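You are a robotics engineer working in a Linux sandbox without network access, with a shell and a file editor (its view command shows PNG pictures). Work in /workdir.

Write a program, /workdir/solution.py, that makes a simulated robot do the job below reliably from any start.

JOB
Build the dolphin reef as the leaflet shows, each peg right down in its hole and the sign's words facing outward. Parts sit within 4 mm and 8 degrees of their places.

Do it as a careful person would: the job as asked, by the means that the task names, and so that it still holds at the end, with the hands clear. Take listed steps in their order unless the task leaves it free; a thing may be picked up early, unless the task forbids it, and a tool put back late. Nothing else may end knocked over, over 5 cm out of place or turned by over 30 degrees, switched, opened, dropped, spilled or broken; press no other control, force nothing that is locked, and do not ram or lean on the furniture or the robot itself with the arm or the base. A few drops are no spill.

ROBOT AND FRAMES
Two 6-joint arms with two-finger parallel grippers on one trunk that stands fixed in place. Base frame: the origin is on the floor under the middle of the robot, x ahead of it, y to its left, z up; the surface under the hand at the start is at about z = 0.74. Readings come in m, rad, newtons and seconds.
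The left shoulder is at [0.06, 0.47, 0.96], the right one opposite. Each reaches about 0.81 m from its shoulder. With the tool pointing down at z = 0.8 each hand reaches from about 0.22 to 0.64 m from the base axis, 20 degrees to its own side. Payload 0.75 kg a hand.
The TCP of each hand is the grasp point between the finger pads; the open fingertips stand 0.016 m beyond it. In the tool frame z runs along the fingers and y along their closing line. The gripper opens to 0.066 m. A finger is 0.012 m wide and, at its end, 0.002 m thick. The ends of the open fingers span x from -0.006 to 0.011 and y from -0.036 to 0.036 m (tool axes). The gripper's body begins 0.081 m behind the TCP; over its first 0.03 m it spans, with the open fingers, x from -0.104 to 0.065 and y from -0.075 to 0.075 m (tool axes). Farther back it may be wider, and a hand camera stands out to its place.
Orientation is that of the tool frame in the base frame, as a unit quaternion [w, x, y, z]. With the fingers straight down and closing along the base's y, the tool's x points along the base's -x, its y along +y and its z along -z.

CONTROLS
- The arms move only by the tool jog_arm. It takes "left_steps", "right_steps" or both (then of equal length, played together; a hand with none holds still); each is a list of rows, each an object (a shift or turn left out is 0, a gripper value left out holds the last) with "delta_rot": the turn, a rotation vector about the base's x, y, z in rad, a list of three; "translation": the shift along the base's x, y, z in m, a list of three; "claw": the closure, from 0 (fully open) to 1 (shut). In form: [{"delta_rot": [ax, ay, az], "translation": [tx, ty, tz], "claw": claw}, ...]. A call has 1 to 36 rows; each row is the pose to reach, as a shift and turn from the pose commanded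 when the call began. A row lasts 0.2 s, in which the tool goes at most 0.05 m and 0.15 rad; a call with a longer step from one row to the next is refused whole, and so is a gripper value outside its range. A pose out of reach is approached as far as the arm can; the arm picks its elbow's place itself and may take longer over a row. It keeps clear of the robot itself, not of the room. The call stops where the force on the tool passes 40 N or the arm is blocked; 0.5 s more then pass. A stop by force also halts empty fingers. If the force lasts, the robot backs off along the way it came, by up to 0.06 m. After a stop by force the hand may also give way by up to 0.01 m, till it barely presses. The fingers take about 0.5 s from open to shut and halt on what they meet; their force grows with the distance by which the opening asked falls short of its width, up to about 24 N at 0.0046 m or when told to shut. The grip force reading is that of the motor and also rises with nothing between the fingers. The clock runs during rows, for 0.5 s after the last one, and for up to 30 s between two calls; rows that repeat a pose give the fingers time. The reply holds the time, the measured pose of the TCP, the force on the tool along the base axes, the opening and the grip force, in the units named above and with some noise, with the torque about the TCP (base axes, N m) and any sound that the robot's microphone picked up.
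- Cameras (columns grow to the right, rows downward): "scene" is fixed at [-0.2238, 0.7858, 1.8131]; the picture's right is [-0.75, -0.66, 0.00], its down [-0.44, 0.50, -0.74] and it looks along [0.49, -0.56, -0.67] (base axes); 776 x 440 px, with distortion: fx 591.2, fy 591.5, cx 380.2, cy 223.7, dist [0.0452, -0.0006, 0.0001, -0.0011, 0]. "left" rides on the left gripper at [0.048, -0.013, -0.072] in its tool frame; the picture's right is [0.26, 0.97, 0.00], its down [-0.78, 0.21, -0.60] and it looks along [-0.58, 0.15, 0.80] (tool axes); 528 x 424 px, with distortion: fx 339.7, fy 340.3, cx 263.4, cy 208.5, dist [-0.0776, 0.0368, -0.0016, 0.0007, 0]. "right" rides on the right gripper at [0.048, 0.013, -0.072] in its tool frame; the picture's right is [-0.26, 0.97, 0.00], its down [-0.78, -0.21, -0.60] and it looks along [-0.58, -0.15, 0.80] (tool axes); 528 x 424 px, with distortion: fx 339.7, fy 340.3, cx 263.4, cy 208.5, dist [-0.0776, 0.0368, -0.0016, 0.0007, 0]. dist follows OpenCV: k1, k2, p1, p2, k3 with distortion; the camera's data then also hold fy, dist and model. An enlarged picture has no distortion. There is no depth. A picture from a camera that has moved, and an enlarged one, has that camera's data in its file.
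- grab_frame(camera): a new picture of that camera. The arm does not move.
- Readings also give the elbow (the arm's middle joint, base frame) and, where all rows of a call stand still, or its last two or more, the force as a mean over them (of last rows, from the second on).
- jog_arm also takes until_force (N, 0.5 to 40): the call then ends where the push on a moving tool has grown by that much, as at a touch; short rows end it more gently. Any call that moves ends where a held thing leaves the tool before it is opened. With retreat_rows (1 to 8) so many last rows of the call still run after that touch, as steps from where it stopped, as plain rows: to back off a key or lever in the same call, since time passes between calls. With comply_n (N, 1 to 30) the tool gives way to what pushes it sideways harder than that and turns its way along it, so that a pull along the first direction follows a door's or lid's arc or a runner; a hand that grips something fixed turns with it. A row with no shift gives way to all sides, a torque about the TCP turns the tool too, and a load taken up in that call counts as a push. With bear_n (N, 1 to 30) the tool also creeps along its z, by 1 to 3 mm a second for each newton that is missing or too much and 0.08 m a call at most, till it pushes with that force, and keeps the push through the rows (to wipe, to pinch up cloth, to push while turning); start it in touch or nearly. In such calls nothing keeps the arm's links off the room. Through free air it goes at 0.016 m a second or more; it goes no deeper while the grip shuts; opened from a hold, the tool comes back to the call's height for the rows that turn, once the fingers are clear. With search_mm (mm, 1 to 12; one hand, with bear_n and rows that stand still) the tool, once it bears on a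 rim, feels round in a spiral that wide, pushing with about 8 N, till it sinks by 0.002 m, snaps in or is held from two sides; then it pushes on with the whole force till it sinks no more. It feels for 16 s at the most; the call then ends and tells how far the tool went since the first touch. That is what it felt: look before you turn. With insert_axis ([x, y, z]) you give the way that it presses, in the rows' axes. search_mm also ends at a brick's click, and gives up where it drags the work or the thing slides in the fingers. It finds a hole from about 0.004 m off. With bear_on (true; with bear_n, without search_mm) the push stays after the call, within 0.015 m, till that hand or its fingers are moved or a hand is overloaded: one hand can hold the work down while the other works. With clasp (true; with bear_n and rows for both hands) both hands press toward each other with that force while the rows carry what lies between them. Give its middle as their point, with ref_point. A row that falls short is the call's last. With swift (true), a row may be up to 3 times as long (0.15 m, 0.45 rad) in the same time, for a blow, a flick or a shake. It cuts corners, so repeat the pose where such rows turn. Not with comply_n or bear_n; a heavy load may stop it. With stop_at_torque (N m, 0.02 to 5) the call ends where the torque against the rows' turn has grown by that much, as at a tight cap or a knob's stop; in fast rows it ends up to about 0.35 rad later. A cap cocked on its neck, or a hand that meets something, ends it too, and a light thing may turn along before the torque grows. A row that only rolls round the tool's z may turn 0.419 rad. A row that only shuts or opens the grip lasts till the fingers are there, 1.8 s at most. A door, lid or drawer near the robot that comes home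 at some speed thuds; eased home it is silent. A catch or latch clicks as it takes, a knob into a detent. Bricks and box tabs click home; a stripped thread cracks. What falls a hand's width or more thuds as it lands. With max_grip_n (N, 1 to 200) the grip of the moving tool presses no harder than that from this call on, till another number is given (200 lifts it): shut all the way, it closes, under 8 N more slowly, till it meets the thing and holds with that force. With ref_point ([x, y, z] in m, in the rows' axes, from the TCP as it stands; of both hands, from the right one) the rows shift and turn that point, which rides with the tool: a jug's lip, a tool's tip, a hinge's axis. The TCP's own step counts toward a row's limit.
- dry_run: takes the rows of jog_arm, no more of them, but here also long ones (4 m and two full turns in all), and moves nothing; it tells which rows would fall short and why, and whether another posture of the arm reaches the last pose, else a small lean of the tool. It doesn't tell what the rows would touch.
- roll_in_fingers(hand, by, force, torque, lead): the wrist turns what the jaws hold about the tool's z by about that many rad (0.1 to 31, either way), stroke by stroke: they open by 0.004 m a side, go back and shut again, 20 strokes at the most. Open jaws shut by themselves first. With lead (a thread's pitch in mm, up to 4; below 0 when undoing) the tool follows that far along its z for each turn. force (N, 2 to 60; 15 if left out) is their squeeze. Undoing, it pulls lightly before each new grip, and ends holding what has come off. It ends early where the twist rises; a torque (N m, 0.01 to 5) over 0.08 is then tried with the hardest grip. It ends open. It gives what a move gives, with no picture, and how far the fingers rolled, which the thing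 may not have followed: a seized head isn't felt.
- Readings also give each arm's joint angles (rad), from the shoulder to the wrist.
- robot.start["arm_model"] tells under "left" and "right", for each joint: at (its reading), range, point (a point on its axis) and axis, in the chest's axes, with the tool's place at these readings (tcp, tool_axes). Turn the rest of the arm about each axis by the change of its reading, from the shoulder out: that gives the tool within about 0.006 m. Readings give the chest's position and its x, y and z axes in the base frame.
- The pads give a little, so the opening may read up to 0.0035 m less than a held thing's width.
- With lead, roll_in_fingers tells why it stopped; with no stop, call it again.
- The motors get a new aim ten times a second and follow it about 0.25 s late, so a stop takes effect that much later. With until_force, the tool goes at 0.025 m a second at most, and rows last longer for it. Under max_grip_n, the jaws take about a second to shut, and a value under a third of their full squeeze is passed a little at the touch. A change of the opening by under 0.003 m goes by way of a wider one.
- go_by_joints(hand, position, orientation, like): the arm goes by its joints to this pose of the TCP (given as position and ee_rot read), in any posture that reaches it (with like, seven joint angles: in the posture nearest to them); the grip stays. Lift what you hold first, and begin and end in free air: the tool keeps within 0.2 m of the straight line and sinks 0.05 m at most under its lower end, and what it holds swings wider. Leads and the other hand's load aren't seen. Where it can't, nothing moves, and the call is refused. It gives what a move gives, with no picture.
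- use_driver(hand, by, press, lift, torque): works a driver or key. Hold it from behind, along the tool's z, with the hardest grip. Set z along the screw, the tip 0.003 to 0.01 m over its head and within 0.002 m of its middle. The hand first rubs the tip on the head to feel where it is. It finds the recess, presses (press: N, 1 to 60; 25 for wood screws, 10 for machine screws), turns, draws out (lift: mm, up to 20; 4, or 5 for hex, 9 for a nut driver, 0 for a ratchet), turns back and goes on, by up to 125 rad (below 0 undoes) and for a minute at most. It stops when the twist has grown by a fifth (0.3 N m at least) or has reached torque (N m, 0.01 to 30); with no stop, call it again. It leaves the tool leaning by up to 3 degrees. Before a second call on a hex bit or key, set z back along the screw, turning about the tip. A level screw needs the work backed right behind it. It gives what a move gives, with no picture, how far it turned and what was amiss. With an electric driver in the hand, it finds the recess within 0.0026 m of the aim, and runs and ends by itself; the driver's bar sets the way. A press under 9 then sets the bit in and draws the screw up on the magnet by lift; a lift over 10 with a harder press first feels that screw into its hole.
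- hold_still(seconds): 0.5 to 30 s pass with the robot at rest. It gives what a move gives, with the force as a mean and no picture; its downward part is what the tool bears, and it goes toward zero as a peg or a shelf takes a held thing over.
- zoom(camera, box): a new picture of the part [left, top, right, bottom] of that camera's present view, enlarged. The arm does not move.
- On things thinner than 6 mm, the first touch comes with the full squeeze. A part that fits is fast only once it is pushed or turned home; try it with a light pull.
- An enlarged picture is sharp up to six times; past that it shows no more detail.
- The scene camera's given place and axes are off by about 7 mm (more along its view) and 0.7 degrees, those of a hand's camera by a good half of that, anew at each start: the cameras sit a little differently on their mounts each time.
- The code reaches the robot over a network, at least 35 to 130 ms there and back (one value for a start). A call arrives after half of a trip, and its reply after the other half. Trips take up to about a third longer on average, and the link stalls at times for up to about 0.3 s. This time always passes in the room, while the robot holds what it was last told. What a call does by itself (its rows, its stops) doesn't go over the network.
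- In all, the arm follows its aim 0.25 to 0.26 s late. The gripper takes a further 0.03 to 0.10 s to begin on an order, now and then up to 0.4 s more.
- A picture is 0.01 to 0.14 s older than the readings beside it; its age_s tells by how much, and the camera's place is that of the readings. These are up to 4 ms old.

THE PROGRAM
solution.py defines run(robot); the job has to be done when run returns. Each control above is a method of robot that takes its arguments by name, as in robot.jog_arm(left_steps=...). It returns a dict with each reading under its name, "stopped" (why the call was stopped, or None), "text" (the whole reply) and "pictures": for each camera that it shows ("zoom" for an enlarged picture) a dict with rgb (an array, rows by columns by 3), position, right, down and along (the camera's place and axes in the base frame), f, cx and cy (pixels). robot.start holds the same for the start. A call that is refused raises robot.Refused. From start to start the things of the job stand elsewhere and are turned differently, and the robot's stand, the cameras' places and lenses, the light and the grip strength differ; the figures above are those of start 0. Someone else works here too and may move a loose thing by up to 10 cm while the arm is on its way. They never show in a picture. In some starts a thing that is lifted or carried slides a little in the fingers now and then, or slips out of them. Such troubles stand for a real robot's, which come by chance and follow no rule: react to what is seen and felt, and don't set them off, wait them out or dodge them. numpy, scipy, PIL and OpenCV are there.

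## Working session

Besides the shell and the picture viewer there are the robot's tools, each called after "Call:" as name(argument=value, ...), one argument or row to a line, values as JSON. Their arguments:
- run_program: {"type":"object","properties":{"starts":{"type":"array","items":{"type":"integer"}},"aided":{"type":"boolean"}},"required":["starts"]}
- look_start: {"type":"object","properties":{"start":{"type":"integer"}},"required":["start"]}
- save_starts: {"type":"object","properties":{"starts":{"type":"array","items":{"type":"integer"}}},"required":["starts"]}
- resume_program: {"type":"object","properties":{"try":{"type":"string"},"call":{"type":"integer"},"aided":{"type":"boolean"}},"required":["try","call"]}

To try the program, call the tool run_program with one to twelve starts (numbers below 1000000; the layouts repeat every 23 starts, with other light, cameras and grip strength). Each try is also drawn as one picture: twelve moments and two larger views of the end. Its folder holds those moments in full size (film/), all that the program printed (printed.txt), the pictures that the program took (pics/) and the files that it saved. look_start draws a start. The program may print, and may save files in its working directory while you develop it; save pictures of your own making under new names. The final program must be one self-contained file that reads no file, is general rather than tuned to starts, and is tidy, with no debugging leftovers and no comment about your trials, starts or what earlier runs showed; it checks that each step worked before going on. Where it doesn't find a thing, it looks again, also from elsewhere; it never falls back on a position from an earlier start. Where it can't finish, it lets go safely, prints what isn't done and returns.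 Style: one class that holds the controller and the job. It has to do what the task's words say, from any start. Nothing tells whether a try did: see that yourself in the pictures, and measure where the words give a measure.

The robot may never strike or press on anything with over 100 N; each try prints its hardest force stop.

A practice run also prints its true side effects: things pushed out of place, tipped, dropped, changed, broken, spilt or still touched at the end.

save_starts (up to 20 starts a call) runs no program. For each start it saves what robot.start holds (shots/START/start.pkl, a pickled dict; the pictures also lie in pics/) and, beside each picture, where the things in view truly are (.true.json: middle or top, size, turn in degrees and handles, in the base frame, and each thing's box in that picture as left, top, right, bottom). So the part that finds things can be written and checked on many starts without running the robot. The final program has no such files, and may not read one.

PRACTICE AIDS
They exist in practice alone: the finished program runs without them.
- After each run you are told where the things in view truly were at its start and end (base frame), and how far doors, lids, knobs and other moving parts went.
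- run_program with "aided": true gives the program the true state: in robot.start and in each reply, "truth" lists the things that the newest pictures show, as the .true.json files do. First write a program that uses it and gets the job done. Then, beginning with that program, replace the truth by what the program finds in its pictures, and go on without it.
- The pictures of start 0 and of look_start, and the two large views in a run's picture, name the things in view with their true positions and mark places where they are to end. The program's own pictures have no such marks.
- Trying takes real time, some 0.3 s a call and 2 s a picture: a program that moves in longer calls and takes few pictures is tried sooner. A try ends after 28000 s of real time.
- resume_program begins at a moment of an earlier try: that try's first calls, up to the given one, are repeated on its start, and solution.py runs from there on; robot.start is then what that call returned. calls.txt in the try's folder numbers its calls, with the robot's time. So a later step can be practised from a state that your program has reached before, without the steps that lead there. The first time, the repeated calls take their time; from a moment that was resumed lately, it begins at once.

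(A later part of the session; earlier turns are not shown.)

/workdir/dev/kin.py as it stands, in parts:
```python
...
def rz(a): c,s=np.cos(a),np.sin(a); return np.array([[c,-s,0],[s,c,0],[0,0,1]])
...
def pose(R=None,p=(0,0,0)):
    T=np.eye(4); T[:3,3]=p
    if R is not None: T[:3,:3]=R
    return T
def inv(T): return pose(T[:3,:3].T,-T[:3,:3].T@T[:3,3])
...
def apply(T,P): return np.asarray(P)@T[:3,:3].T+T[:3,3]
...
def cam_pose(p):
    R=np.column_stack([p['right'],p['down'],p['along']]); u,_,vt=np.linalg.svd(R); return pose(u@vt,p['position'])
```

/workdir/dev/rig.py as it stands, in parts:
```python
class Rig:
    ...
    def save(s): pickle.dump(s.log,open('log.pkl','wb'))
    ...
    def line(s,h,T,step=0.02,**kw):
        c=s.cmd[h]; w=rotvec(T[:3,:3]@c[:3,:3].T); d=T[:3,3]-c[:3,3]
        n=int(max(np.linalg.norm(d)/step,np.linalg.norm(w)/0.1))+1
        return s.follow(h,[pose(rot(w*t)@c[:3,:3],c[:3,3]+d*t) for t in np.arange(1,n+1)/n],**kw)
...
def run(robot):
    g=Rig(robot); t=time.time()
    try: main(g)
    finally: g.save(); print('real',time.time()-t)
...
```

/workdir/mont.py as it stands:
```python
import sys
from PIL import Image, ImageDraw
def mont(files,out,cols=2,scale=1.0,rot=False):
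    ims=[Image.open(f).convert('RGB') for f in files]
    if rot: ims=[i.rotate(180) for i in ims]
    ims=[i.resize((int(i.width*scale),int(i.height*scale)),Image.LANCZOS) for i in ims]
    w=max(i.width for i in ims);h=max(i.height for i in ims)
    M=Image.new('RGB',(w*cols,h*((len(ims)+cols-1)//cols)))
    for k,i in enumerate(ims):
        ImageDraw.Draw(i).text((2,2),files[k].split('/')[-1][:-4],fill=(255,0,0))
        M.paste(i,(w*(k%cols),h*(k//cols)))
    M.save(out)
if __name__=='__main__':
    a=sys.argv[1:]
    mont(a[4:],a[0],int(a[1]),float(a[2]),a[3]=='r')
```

Call:
run_program(
  starts=[0,3,4,8,11,15,18,20],
  aided=true,
)

```text
start 0: the program ran to its end; ended at 13 s after 21 calls; force stops 0; side effects: none; picture: runs/005_start0/film.png
truly, at the start (base frame, m): orange coral middle [0.449, 0.286, 0.779], turned -87.0 degrees; pink coral middle [0.454, 0.186, 0.774], turned -87.0 degrees; green seaweed middle [0.354, 0.392, 0.781], turned 110.0 degrees; tall wave middle [0.549, 0.425, 0.763], turned -5.0 degrees; medium wave middle [0.684, 0.184, 0.792], turned -84.0 degrees; short wave middle [0.687, 0.404, 0.749], turned -50.0 degrees; pegged turtle middle [0.308, -0.12, 0.759], turned -140.0 degrees; title sign middle [0.401, -0.336, 0.766], turned -96.0 degrees; large leaping dolphin middle [0.57, -0.403, 0.804], turned -96.0 degrees; medium leaping dolphin middle [0.49, -0.344, 0.802], turned -96.0 degrees; small leaping dolphin middle [0.476, -0.473, 0.798], turned -96.0 degrees; drying board middle [0.537, 0.241, 0.75], turned -87.0 degrees; reef base middle [0.548, -0.058, 0.761], turned -90.0 degrees; drying board middle [0.479, -0.403, 0.764], turned -96.0 degrees
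truly, at the end (base frame, m): orange coral middle [0.449, 0.286, 0.779], turned -87.0 degrees; pink coral middle [0.454, 0.186, 0.774], turned -87.0 degrees; green seaweed middle [0.354, 0.392, 0.781], turned 110.0 degrees; tall wave middle [0.549, 0.425, 0.763], turned -5.0 degrees; medium wave middle [0.684, 0.184, 0.792], turned -84.0 degrees; short wave middle [0.687, 0.404, 0.749], turned -50.0 degrees; pegged turtle middle [0.308, -0.12, 0.759], turned -140.0 degrees; title sign middle [0.401, -0.336, 0.766], turned -96.0 degrees; large leaping dolphin middle [0.57, -0.403, 0.804], turned -96.0 degrees; medium leaping dolphin middle [0.49, -0.344, 0.802], turned -96.0 degrees; small leaping dolphin middle [0.476, -0.473, 0.798], turned -96.0 degrees; drying board middle [0.479, -0.403, 0.764], turned -96.0 degrees
real 36.58410573005676

start 3: the program ran to its end; ended at 7 s after 20 calls; force stops 0; side effects: none; picture: runs/005_start3/film.png
truly, at the start (base frame, m): orange coral middle [0.434, 0.335, 0.779], turned -89.0 degrees; pink coral middle [0.435, 0.235, 0.774], turned -89.0 degrees; green seaweed middle [0.582, 0.457, 0.781], turned 136.0 degrees; tall wave middle [0.628, 0.481, 0.78], turned 91.0 degrees; medium wave middle [0.669, 0.191, 0.792], turned 0.0 degrees; short wave middle [0.688, 0.298, 0.775], turned 122.0 degrees; pegged turtle middle [0.717, -0.271, 0.759], turned -108.0 degrees; title sign middle [0.437, -0.316, 0.766], turned -81.0 degrees; large leaping dolphin middle [0.618, -0.337, 0.804], turned -81.0 degrees; medium leaping dolphin middle [0.526, -0.3, 0.802], turned -81.0 degrees; small leaping dolphin middle [0.546, -0.428, 0.798], turned -81.0 degrees; reef base middle [0.548, -0.008,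 0.761], turned -90.0 degrees; drying board middle [0.519, 0.287, 0.75], turned -89.0 degrees; drying board middle [0.53, -0.36, 0.764], turned -81.0 degrees
truly, at the end (base frame, m): orange coral middle [0.434, 0.335, 0.779], turned -89.0 degrees; pink coral middle [0.435, 0.235, 0.774], turned -89.0 degrees; green seaweed middle [0.582, 0.457, 0.781], turned 136.0 degrees; tall wave middle [0.628, 0.481, 0.78], turned 91.0 degrees; medium wave middle [0.669, 0.191, 0.792], turned 0.0 degrees; short wave middle [0.688, 0.298, 0.775], turned 122.0 degrees; pegged turtle middle [0.717, -0.271, 0.759], turned -108.0 degrees; title sign middle [0.437, -0.316, 0.766], turned -81.0 degrees; large leaping dolphin middle [0.618, -0.337, 0.804], turned -81.0 degrees; medium leaping dolphin middle [0.526, -0.3, 0.802], turned -81.0 degrees; small leaping dolphin middle [0.546, -0.428, 0.798], turned -81.0 degrees; hammer snout middle [0.459, 0.535, 0.747], turned -84.0 degrees; hinge pin middle [0.578, 0.544, 0.761], turned -90.0 degrees; hinge pin middle [0.578, 0.588, 0.761], turned -90.0 degrees; side fin middle [0.459, 0.617, 0.748], turned -90.0 degrees; small back fin middle [0.632, 0.57, 0.772], turned -90.0 degrees
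STOP 2 stopped in row 10 (right hand): the arm was blocked (upper arm on something outside); the commanded pose is now the measured one
real 42.03239107131958

start 4: the program ran to its end; ended at 11 s after 21 calls; force stops 0; side effects: none; picture: runs/005_start4/film.png
truly, at the start (base frame, m): orange coral middle [0.464, 0.231, 0.779], turned -88.0 degrees; pink coral middle [0.468, 0.131, 0.774], turned -88.0 degrees; green seaweed middle [0.57, 0.34, 0.781], turned -33.0 degrees; tall wave middle [0.29, 0.075, 0.809], turned 43.0 degrees; medium wave middle [0.396, -0.026, 0.792], turned -122.0 degrees; short wave middle [0.727, 0.293, 0.775], turned -13.0 degrees; pegged turtle middle [0.264, -0.206, 0.759], turned 53.0 degrees; title sign middle [0.482, -0.406, 0.766], turned -90.0 degrees; large leaping dolphin middle [0.657, -0.455, 0.804], turned -90.0 degrees; medium leaping dolphin middle [0.572, -0.405, 0.802], turned -90.0 degrees; small leaping dolphin middle [0.571, -0.534, 0.798], turned -90.0 degrees; drying board middle [0.551, 0.184, 0.75], turned -88.0 degrees; reef base middle [0.548, -0.108, 0.761], turned -90.0 degrees
truly, at the end (base frame, m): orange coral middle [0.464, 0.231, 0.779], turned -88.0 degrees; pink coral middle [0.468, 0.131, 0.774], turned -88.0 degrees; green seaweed middle [0.57, 0.34, 0.781], turned -33.0 degrees; tall wave middle [0.29, 0.075, 0.809], turned 43.0 degrees; medium wave middle [0.396, -0.026, 0.792], turned -122.0 degrees; short wave middle [0.727, 0.293, 0.775], turned -13.0 degrees; pegged turtle middle [0.264, -0.206, 0.759], turned 53.0 degrees; title sign middle [0.482, -0.406, 0.766], turned -90.0 degrees; large leaping dolphin middle [0.657, -0.455, 0.804], turned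 -90.0 degrees; medium leaping dolphin middle [0.572, -0.405, 0.802], turned -90.0 degrees; small leaping dolphin middle [0.571, -0.534, 0.798], turned -90.0 degrees
real 47.01889944076538

start 8: the program ran to its end; ended at 9 s after 20 calls; force stops 0; side effects: none; picture: runs/005_start8/film.png
truly, at the start (base frame, m): orange coral middle [0.504, 0.3, 0.779], turned -90.0 degrees; pink coral middle [0.504, 0.2, 0.774], turned -90.0 degrees; green seaweed middle [0.41, 0.101, 0.781], turned -179.0 degrees; tall wave middle [0.773, 0.356, 0.809], turned -47.0 degrees; medium wave middle [0.754, 0.29, 0.792], turned 6.0 degrees; short wave middle [0.338, 0.335, 0.775], turned -122.0 degrees; pegged turtle middle [0.39, -0.305, 0.759], turned -134.0 degrees; title sign middle [0.519, -0.356, 0.766], turned -81.0 degrees; large leaping dolphin middle [0.699, -0.375, 0.804], turned -81.0 degrees; medium leaping dolphin middle [0.607, -0.34, 0.802], turned -81.0 degrees; small leaping dolphin middle [0.628, -0.468, 0.798], turned -81.0 degrees; reef base middle [0.598, -0.058, 0.761], turned -90.0 degrees; drying board middle [0.589, 0.25, 0.75], turned -90.0 degrees; drying board middle [0.612, -0.4, 0.764], turned -81.0 degrees
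truly, at the end (base frame, m): orange coral middle [0.504, 0.3, 0.779], turned -90.0 degrees; pink coral middle [0.504, 0.2, 0.774], turned -90.0 degrees; green seaweed middle [0.41, 0.101, 0.781], turned -179.0 degrees; tall wave middle [0.773, 0.356, 0.809], turned -47.0 degrees; medium wave middle [0.754, 0.29, 0.792], turned 6.0 degrees; short wave middle [0.338, 0.335, 0.775], turned -122.0 degrees; pegged turtle middle [0.39, -0.305, 0.759], turned -134.0 degrees; title sign middle [0.519, -0.356, 0.766], turned -81.0 degrees; large leaping dolphin middle [0.699, -0.375, 0.804], turned -81.0 degrees; medium leaping dolphin middle [0.607, -0.34, 0.802], turned -81.0 degrees; small leaping dolphin middle [0.628, -0.468, 0.798], turned -81.0 degrees; drying board middle [0.612, -0.4, 0.764], turned -81.0 degrees
real 34.28041887283325

start 11: the program ran to its end; ended at 13 s after 21 calls; force stops 0; side effects: none; picture: runs/005_start11/film.png
truly, at the start (base frame, m): orange coral middle [0.399, 0.281, 0.779], turned -89.0 degrees; pink coral middle [0.401, 0.181, 0.774], turned -89.0 degrees; green seaweed middle [0.371, 0.069, 0.781], turned 89.0 degrees; tall wave middle [0.485, 0.405, 0.809], turned 83.0 degrees; medium wave middle [0.661, 0.241, 0.749], turned 105.0 degrees; short wave middle [0.737, 0.278, 0.775], turned -56.0 degrees; pegged turtle middle [0.354, -0.509, 0.757], turned -2.0 degrees; title sign middle [0.379, -0.32, 0.766], turned -91.0 degrees; large leaping dolphin middle [0.553, -0.371, 0.804], turned -91.0 degrees; medium leaping dolphin middle [0.469, -0.319, 0.802], turned -91.0 degrees; small leaping dolphin middle [0.467, -0.449, 0.798], turned -91.0 degrees; drying board middle [0.463, -0.379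, 0.764], turned -91.0 degrees; drying board middle [0.485, 0.233, 0.75], turned -89.0 degrees; reef base middle [0.548, -0.058, 0.761], turned -90.0 degrees; small taped parcel middle [0.839, -0.425, 0.785], turned -94.0 degrees
truly, at the end (base frame, m): orange coral middle [0.399, 0.281, 0.779], turned -89.0 degrees; pink coral middle [0.401, 0.181, 0.774], turned -89.0 degrees; green seaweed middle [0.371, 0.069, 0.781], turned 89.0 degrees; tall wave middle [0.485, 0.405, 0.809], turned 83.0 degrees; medium wave middle [0.661, 0.241, 0.749], turned 105.0 degrees; short wave middle [0.737, 0.278, 0.775], turned -56.0 degrees; pegged turtle middle [0.354, -0.509, 0.757], turned -2.0 degrees; title sign middle [0.379, -0.32, 0.766], turned -91.0 degrees; large leaping dolphin middle [0.553, -0.371, 0.804], turned -91.0 degrees; medium leaping dolphin middle [0.469, -0.319, 0.802], turned -91.0 degrees; small leaping dolphin middle [0.467, -0.449, 0.798], turned -91.0 degrees; drying board middle [0.463, -0.379, 0.764], turned -91.0 degrees; side fin middle [0.459, 0.567, 0.748], turned -90.0 degrees
real 47.02211236953735

start 15: the program ran to its end; ended at 11 s after 21 calls; force stops 0; side effects: none; picture: runs/005_start15/film.png
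truly, at the start (base frame, m): orange coral middle [0.448, 0.304, 0.779], turned -88.0 degrees; pink coral middle [0.451, 0.204, 0.774], turned -88.0 degrees; green seaweed middle [0.563, 0.134, 0.781], turned -163.0 degrees; tall wave middle [0.316, 0.215, 0.762], turned 173.0 degrees; medium wave middle [0.607, 0.422, 0.792], turned -171.0 degrees; short wave middle [0.294, 0.034, 0.775], turned -26.0 degrees; pegged turtle middle [0.388, -0.046, 0.759], turned -81.0 degrees; title sign middle [0.41, -0.3, 0.766], turned -117.0 degrees; large leaping dolphin middle [0.544, -0.423, 0.804], turned -117.0 degrees; medium leaping dolphin middle [0.491, -0.34, 0.802], turned -117.0 degrees; small leaping dolphin middle [0.431, -0.455, 0.798], turned -117.0 degrees; drying board middle [0.534, 0.257, 0.75], turned -88.0 degrees; reef base middle [0.548, -0.058, 0.761], turned -90.0 degrees; drying board middle [0.459, -0.391, 0.764], turned -117.0 degrees; leaflet middle [0.784, -0.016, 0.873], turned -88.0 degrees
truly, at the end (base frame, m): orange coral middle [0.448, 0.304, 0.779], turned -88.0 degrees; pink coral middle [0.451, 0.204, 0.774], turned -88.0 degrees; green seaweed middle [0.563, 0.134, 0.781], turned -163.0 degrees; tall wave middle [0.316, 0.215, 0.762], turned 173.0 degrees; medium wave middle [0.607, 0.422, 0.792], turned -171.0 degrees; short wave middle [0.294, 0.034, 0.775], turned -26.0 degrees; pegged turtle middle [0.388, -0.046, 0.759], turned -81.0 degrees; title sign middle [0.41, -0.3, 0.766], turned -117.0 degrees; large leaping dolphin middle [0.544, -0.423, 0.804], turned -117.0 degrees; medium leaping dolphin middle [0.491, -0.34, 0.802], turned -117.0 degrees; small leaping dolphin middle [0.431, -0.455, 0.798], turned -117.0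 degrees; drying board middle [0.459, -0.391, 0.764], turned -117.0 degrees
real 49.84619688987732

start 18: the program ran to its end; ended at 11 s after 21 calls; force stops 0; side effects: none; picture: runs/005_start18/film.png
truly, at the start (base frame, m): orange coral middle [0.439, 0.28, 0.779], turned -85.0 degrees; pink coral middle [0.448, 0.18, 0.774], turned -85.0 degrees; green seaweed middle [0.686, 0.169, 0.781], turned -155.0 degrees; tall wave middle [0.728, 0.293, 0.749], turned -74.0 degrees; medium wave middle [0.434, 0.403, 0.792], turned 111.0 degrees; short wave middle [0.639, 0.41, 0.775], turned 73.0 degrees; pegged turtle middle [0.458, -0.566, 0.759], turned 131.0 degrees; title sign middle [0.501, -0.324, 0.766], turned -85.0 degrees; large leaping dolphin middle [0.68, -0.355, 0.804], turned -85.0 degrees; medium leaping dolphin middle [0.591, -0.314, 0.802], turned -85.0 degrees; small leaping dolphin middle [0.603, -0.443, 0.798], turned -85.0 degrees; side fin middle [0.464, 0.652, 0.748], turned -90.0 degrees; reef base middle [0.548, -0.058, 0.761], turned -90.0 degrees; side fin middle [0.459, 0.567, 0.748], turned -90.0 degrees; hinge pin middle [0.578, 0.626, 0.761], turned -90.0 degrees; drying board middle [0.592, -0.374, 0.764], turned -85.0 degrees
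truly, at the end (base frame, m): orange coral middle [0.439, 0.28, 0.779], turned -85.0 degrees; pink coral middle [0.448, 0.18, 0.774], turned -85.0 degrees; green seaweed middle [0.686, 0.169, 0.781], turned -155.0 degrees; tall wave middle [0.728, 0.293, 0.749], turned -74.0 degrees; medium wave middle [0.434, 0.403, 0.792], turned 111.0 degrees; short wave middle [0.639, 0.41, 0.775], turned 73.0 degrees; pegged turtle middle [0.458, -0.566, 0.759], turned 131.0 degrees; title sign middle [0.501, -0.324, 0.766], turned -85.0 degrees; large leaping dolphin middle [0.68, -0.355, 0.804], turned -85.0 degrees; medium leaping dolphin middle [0.591, -0.314, 0.802], turned -85.0 degrees; small leaping dolphin middle [0.603, -0.443, 0.798], turned -85.0 degrees; drying board middle [0.592, -0.374, 0.764], turned -85.0 degrees
real 33.541409969329834

start 20: the program ran to its end; ended at 8 s after 20 calls; force stops 0; side effects: none; picture: runs/005_start20/film.png
truly, at the start (base frame, m): orange coral middle [0.457, 0.285, 0.779], turned -89.0 degrees; pink coral middle [0.458, 0.185, 0.774], turned -89.0 degrees; green seaweed middle [0.642, 0.409, 0.781], turned -146.0 degrees; tall wave middle [0.745, 0.356, 0.809], turned -101.0 degrees; medium wave middle [0.733, 0.23, 0.792], turned 10.0 degrees; short wave middle [0.363, 0.347, 0.775], turned -56.0 degrees; pegged turtle middle [0.412, -0.41, 0.755], turned 134.0 degrees; title sign middle [0.483, -0.302, 0.766], turned -93.0 degrees; large leaping dolphin middle [0.655, -0.36, 0.804], turned -93.0 degrees; medium leaping dolphin middle [0.573, -0.305, 0.802], turned -93.0 degrees; small leaping dolphin middle [0.565, -0.435, 0.798], turned -93.0 degrees; reef base middle [0.548, -0.058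, 0.761], turned -90.0 degrees; drying board middle [0.565, -0.365, 0.764], turned -93.0 degrees
truly, at the end (base frame, m): orange coral middle [0.457, 0.285, 0.779], turned -89.0 degrees; pink coral middle [0.458, 0.185, 0.774], turned -89.0 degrees; green seaweed middle [0.642, 0.409, 0.781], turned -146.0 degrees; tall wave middle [0.745, 0.356, 0.809], turned -101.0 degrees; medium wave middle [0.733, 0.23, 0.792], turned 10.0 degrees; short wave middle [0.363, 0.347, 0.775], turned -56.0 degrees; pegged turtle middle [0.412, -0.41, 0.755], turned 134.0 degrees; title sign middle [0.483, -0.302, 0.766], turned -93.0 degrees; large leaping dolphin middle [0.655, -0.36, 0.804], turned -93.0 degrees; medium leaping dolphin middle [0.573, -0.305, 0.802], turned -93.0 degrees; small leaping dolphin middle [0.565, -0.435, 0.798], turned -93.0 degrees; drying board middle [0.565, -0.365, 0.764], turned -93.0 degrees
real 32.51537537574768
```

```bash
ls /workdir/runs; df -h /workdir
```

```text
003_start1
004_start1
005_start0
005_start11
005_start15
005_start18
005_start20
005_start3
005_start4
005_start8
Filesystem      Size  Used Avail Use% Mounted on
/dev/vda        252G  1.6G   80G   2% /
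```

```bash
cd /workdir; cat > dev/data.py <<'EOF'
import pickle,glob,json,os,numpy as np,cv2
def load(run):
    log=pickle.load(open(run+'/log.pkl','rb')); return log
def pic(run,i,cam=None):
    f=glob.glob(f'{run}/pics/{i:03d}_{cam or "*"}.png')[0]
    p=json.load(open(f[:-4]+'.json')); p={k:(np.array(v) if isinstance(v,list) else v) for k,v in p.items()}
    p['rgb']=cv2.imread(f)[:,:,::-1].copy(); p['file']=f; return p
EOF
python3 -c "
import pickle,glob
from mont import mont
fs=[]
for s in [0,3,4,8,11,15,18,20]:
    R=f'runs/005_start{s}'; idx,T=pickle.load(open(R+'/idx.pkl','rb'))
    print(idx['base'],sorted(glob.glob(R+'/pics/*zoom.png'))[0])
    z=sorted(glob.glob(R+'/pics/*zoom.png')); fs+=[z[1]]
    if s==4: print(pickle.load(open(R+'/log.pkl','rb'))[2][2]['text'])
mont(fs,'tmp/m.png',3,0.75)
print(open('runs/005_start4/calls.txt').read()[:200])
print(open('runs/004_start1/calls.txt').read()[:100])
"; grep -h -o '{"name": "leaflet[^}]*}' shots/*/pics/*.true.json | sort | uniq | head -5
```

```text
5 runs/005_start0/pics/006_zoom.png
4 runs/005_start3/pics/005_zoom.png
5 runs/005_start4/pics/006_zoom.png
time_s: 6.3
left_position: [0.2775, 0.8067, 1.0515]
left_ee_rot: [0.08, -0.478, 0.874, 0.034]
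left_force: [8.0, 10.6, 3.4]
left_mean force: [7.6, 11.67, 4.63]
left_wrist_torque: [-0.21, 0.05, 0.02]
left_opening: 0.066
left_finger_force: 0.2
left_joint angles: [-1.007, 0.024, 0.0, 1.581, 0.019, 1.365, -0.009]
left_elbow: [0.096, 0.5258, 1.2581]
right_position: [0.3351, -0.2508, 1.0748]
right_ee_rot: [-0.004, 0.001, 1.0, -0.003]
right_force: [-0.3, 0.9, 0.0]
right_mean force: [0.0, 0.61, 0.67]
right_wrist_torque: [-0.14, 0.03, -0.01]
right_opening: 0.066
right_finger_force: 0.0
right_joint angles: [0.672, -0.017, 0.0, 1.543, 0.0, 1.627, 0.672]
right_elbow: [0.1018, -0.436, 1.2609]
left joints allow a turn about the tool's z of: [2.967, -2.967]
chest position: [-0.0001, -0.0, 0.96]
chest axes: [[1.0, 0.0, 0.0], [0.0, 1.0, 0.0], [0.0, 0.0, 1.0]]
4 runs/005_start8/pics/005_zoom.png
5 runs/005_start11/pics/006_zoom.png
5 runs/005_start15/pics/006_zoom.png
5 runs/005_start18/pics/006_zoom.png
4 runs/005_start20/pics/005_zoom.png
1 4.7 s jog_arm
2 6.3 s jog_arm
3 8.5 s jog_arm
4 8.7 s grab_frame
5 8.8 s zoom
6 8.9 s zoom
7 9.1 s zoom
8 9.2 s zoom
9 9.3 s zoom
10 9.5 s zoom
11 9.6 s zoom
12 9.7 s zoom
13 9.9 s zoom
14 10.0 s zo
1 4.6 s jog_arm
2 8.2 s jog_arm
3 8.3 s zoom
4 8.4 s zoom
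5 8.6 s zoom
6 8.7 s zoom
7 8.8 s zoom
8 8
{"name": "leaflet", "centre": [0.784, -0.016, 0.873], "size": [0.42, 0.193, 0.265], "yaw": -88.0, "tilt": 0, "foot_top_z": [0.74, 1.005], "box": [177, 83, 367, 297]}
{"name": "leaflet", "centre": [0.784, -0.016, 0.873], "size": [0.42, 0.193, 0.265], "yaw": -88.0, "tilt": 0, "foot_top_z": [0.74, 1.005], "box": [284, 257, 537, 430]}
{"name": "leaflet", "centre": [0.784, -0.016, 0.873], "size": [0.42, 0.193, 0.265], "yaw": -88.0, "tilt": 0, "foot_top_z": [0.74, 1.005], "box": [4, 250, 260, 430]}
```

View /workdir/tmp/m.png

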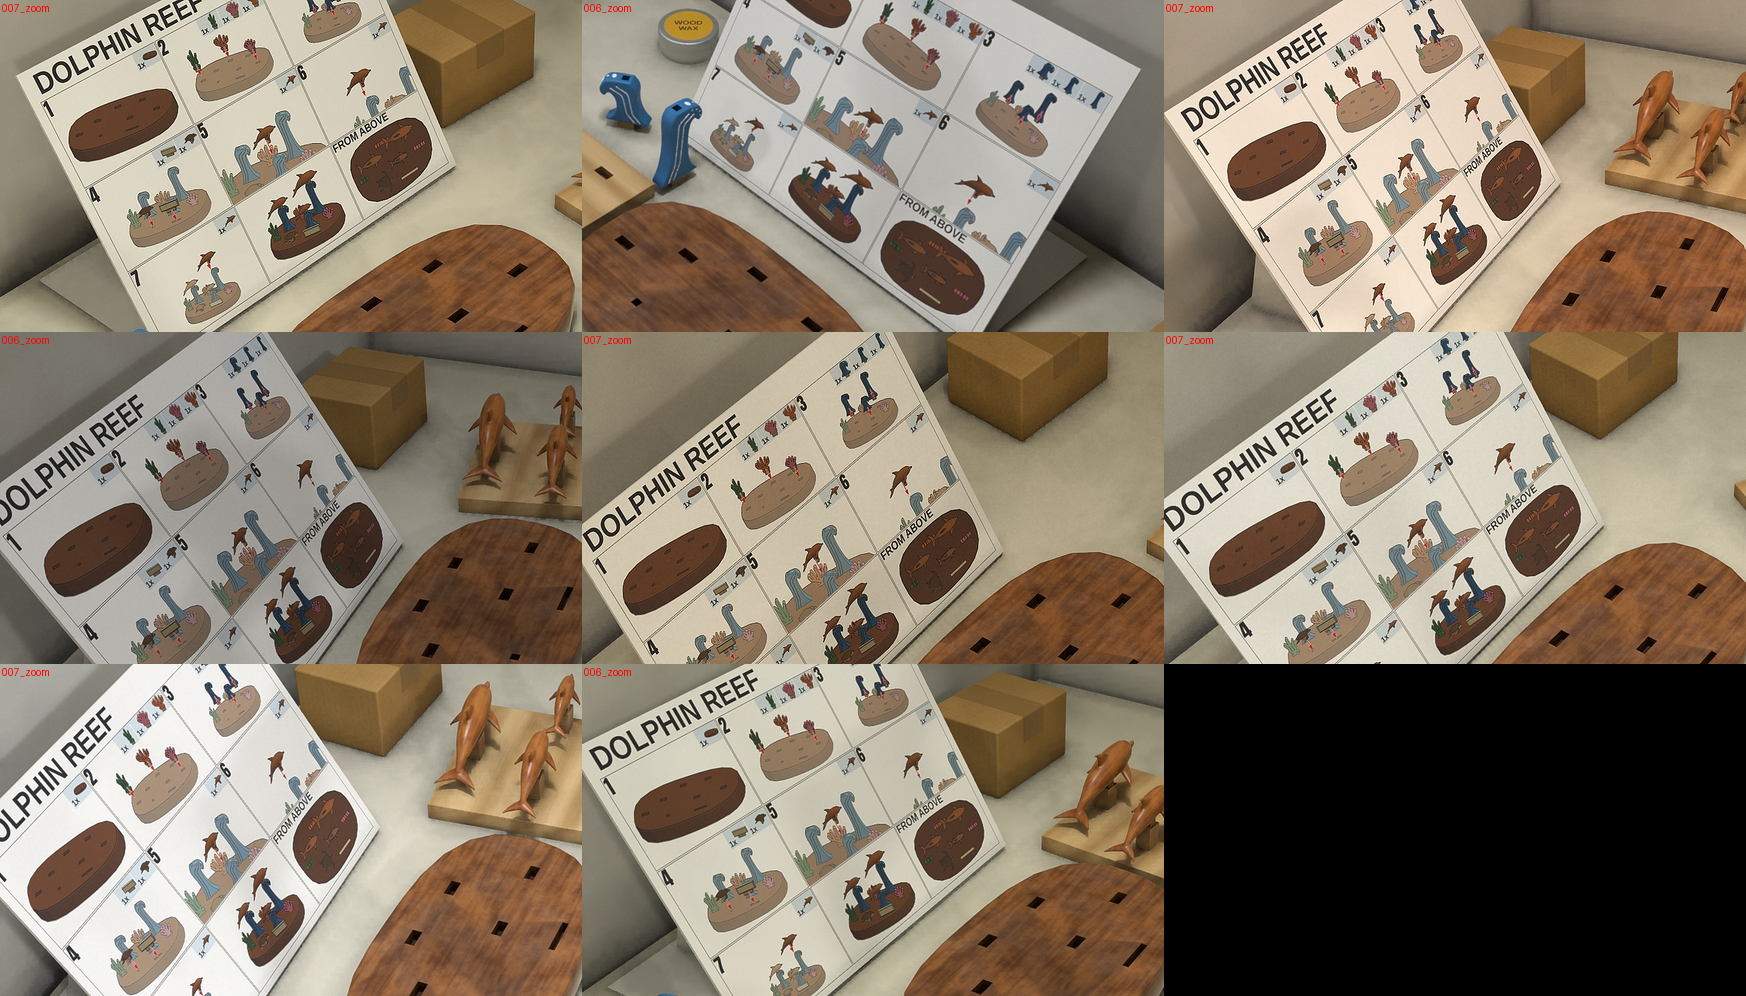

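```bash
cd /workdir; cat > dev/data.py <<'EOF'
import pickle,glob,json,os,numpy as np,cv2
def load(run):
    if not run.startswith('runs') and not run.startswith('/'): run='runs/'+run
    log=pickle.load(open(run+'/log.pkl','rb'))
    fs=[f for f in sorted(glob.glob(run+'/pics/*.png'),key=lambda f:int(os.path.basename(f).split('_')[0])) if not os.path.basename(f).startswith('000')]
    k=0
    for c,p in log[0][2]['pictures'].items(): p['file']=f'{run}/pics/000_{c}.png'
    for n,kw,r in log[1:]:
        for c,p in r['pictures'].items():
            p['file']=fs[k] if k<len(fs) else None; k+=1
    return log
def pic(log,i,c=None):
    P=log[i][2]['pictures']; p=dict(P[c] if c else list(P.values())[0])
    p['rgb']=cv2.imread(p['file'])[:,:,::-1].copy(); return p
EOF
python3 -c "
import sys; sys.path.insert(0,'dev')
from data import *
from PIL import Image
L=load('005_start3'); r=L[2][2]; print(r['right_joint angles'],r['right_elbow'])
names=['orange coral','pink coral','green seaweed','tall wave','medium wave','short wave','pegged turtle','title sign','large leaping dolphin']
M=Image.new('RGB',(220*8,220*9))
for j,s in enumerate([0,3,4,8,11,15,18,20]):
    R=f'runs/005_start{s}'; idx,T=pickle.load(open(R+'/idx.pkl','rb')); L=load(R)
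    for i,n in enumerate(names):
        p=pic(L,idx[n]); d=np.array(T[n]['centre'])-p['position']; z=d@p['along']; u=p['cx']+p['f']*(d@p['right'])/z; v=p['cy']+p['f']*(d@p['down'])/z
        r=p['f']*(max(T[n]['size'])*0.6+0.012)/z
        M.paste(Image.fromarray(p['rgb']).crop((int(u-r),int(v-r),int(u+r),int(v+r))).resize((220,220),Image.LANCZOS),(220*j,220*i))
M.save('tmp/m.png')
"
```

```text
[1.169, -0.559, 0.0, 2.178, 0.019, 1.401, 0.229] [0.0181, -0.5699, 1.246]
```

View /workdir/tmp/m.png

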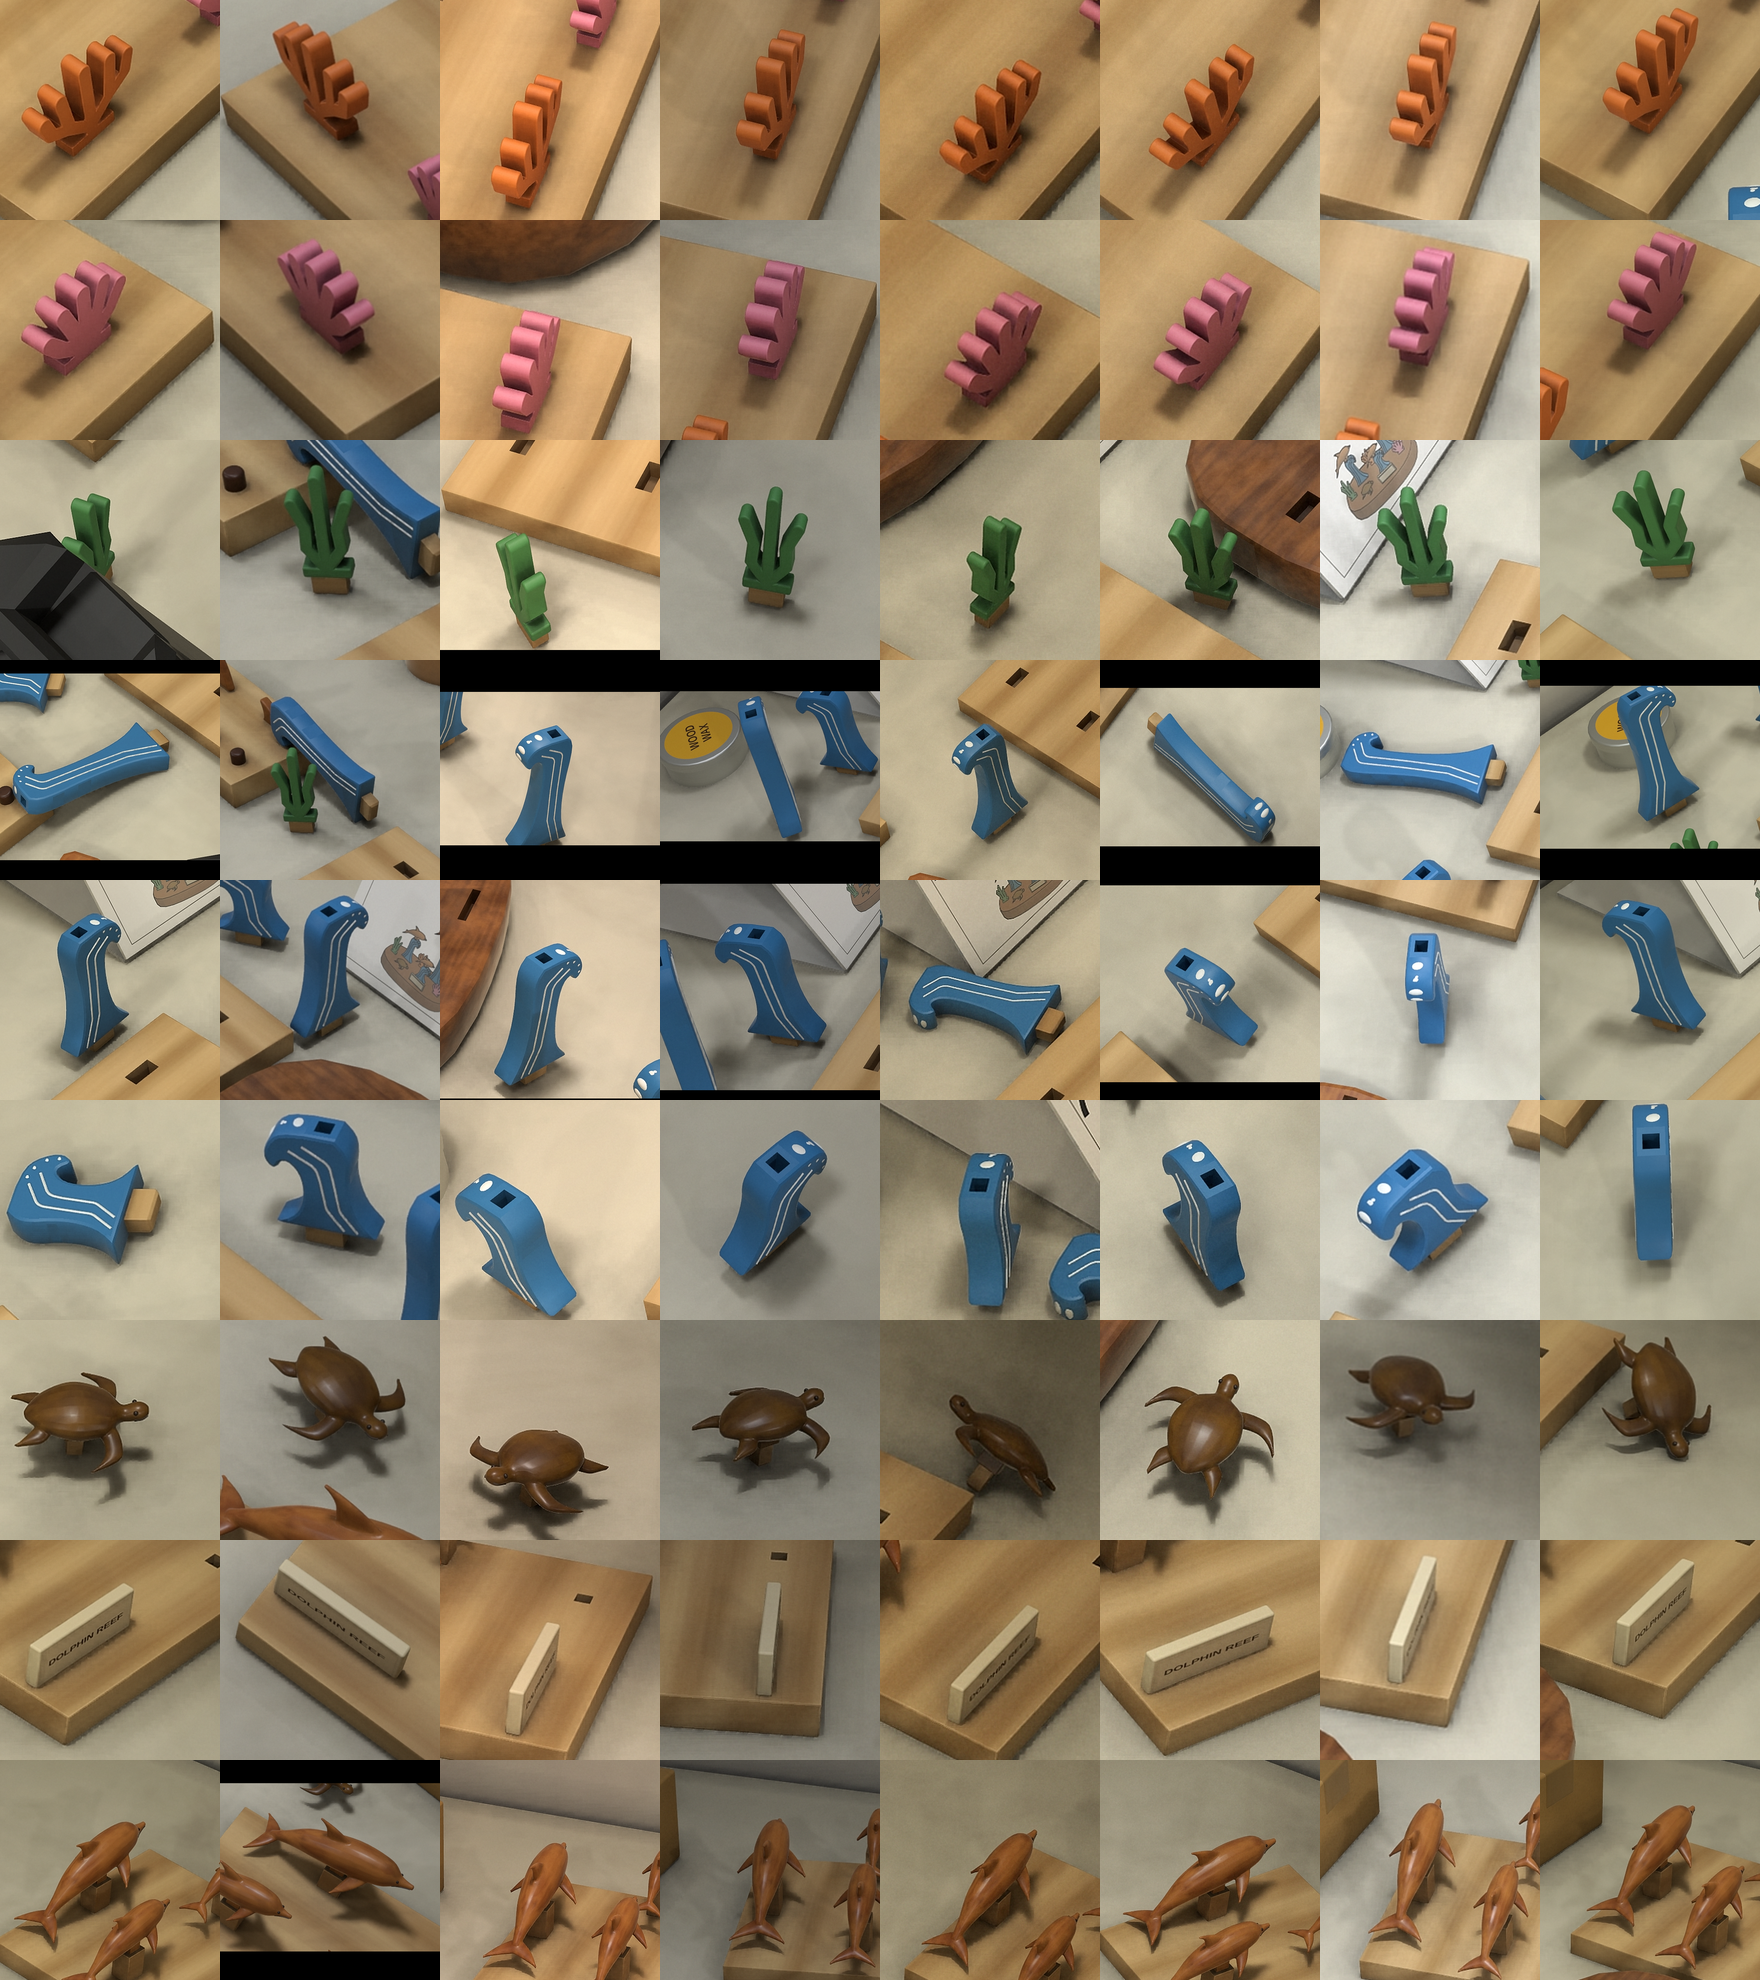

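```bash
cd /workdir; cat > dev/rect.py <<'EOF'
import sys; sys.path.insert(0,'/workdir/dev')
from kin import *
from data import *
def rectify(p,T,x0,x1,y0,y1,ppm,C=None,grid=10,lab=20):
    """view of plane z=0 of frame T; mm units; y up"""
    C=cam_pose(p) if C is None else C
    xs=np.arange(x0,x1,1/ppm); ys=np.arange(y1,y0,-1/ppm); X,Y=np.meshgrid(xs,ys)
    P=apply(inv(C)@T,np.stack([X,Y,0*X],-1)/1000)
    u=p['cx']+p['f']*P[...,0]/P[...,2]; v=p['cy']+p['f']*P[...,1]/P[...,2]
    im=cv2.remap(p['rgb'],u.astype('f'),v.astype('f'),cv2.INTER_CUBIC)[:,:,::-1].copy()
    if grid:
        ov=im.copy()
        for x in range(int(np.ceil(x0/grid))*grid,int(x1),grid):
            c=int(round((x-x0)*ppm)); cv2.line(ov,(c,0),(c,9999),(255,255,0) if x%lab else (0,255,255),1)
        for y in range(int(np.ceil(y0/grid))*grid,int(y1),grid):
            c=int(round((y1-y)*ppm)); cv2.line(ov,(0,c),(9999,c),(255,255,0) if y%lab else (0,255,255),1)
        im=cv2.addWeighted(im,0.75,ov,0.25,0)
        for x in range(int(np.ceil(x0/lab))*lab,int(x1),lab): cv2.putText(im,str(x),(int((x-x0)*ppm)+1,10),0,0.35,(0,0,255),1)
        for y in range(int(np.ceil(y0/lab))*lab,int(y1),lab): cv2.putText(im,str(y),(0,int((y1-y)*ppm)-1),0,0.35,(0,0,255),1)
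    return im
def tpose(t,z=None):
    c=list(t['centre'])
    if z is not None: c[2]=z
    return pose(rz(np.radians(t['yaw'])),c)
EOF
python3 -c "
import sys; sys.path.insert(0,'dev')
from rect import *
R='runs/005_start8'; idx,T=pickle.load(open(R+'/idx.pkl','rb')); L=load(R)
a=rectify(pic(L,idx['base']),tpose(T['reef base'],0.782),-180,180,-110,110,4)
b=rectify(pic(L,idx['boardL']),tpose(T['drying board L'],0.76),-120,120,-135,135,3)
c=rectify(pic(L,idx['boardR']),tpose(T['drying board R'],0.76),-120,120,-135,135,3)
cv2.imwrite('tmp/m.png',np.vstack([a,np.hstack([b,c])]))
"
```

```text
(no output)
```

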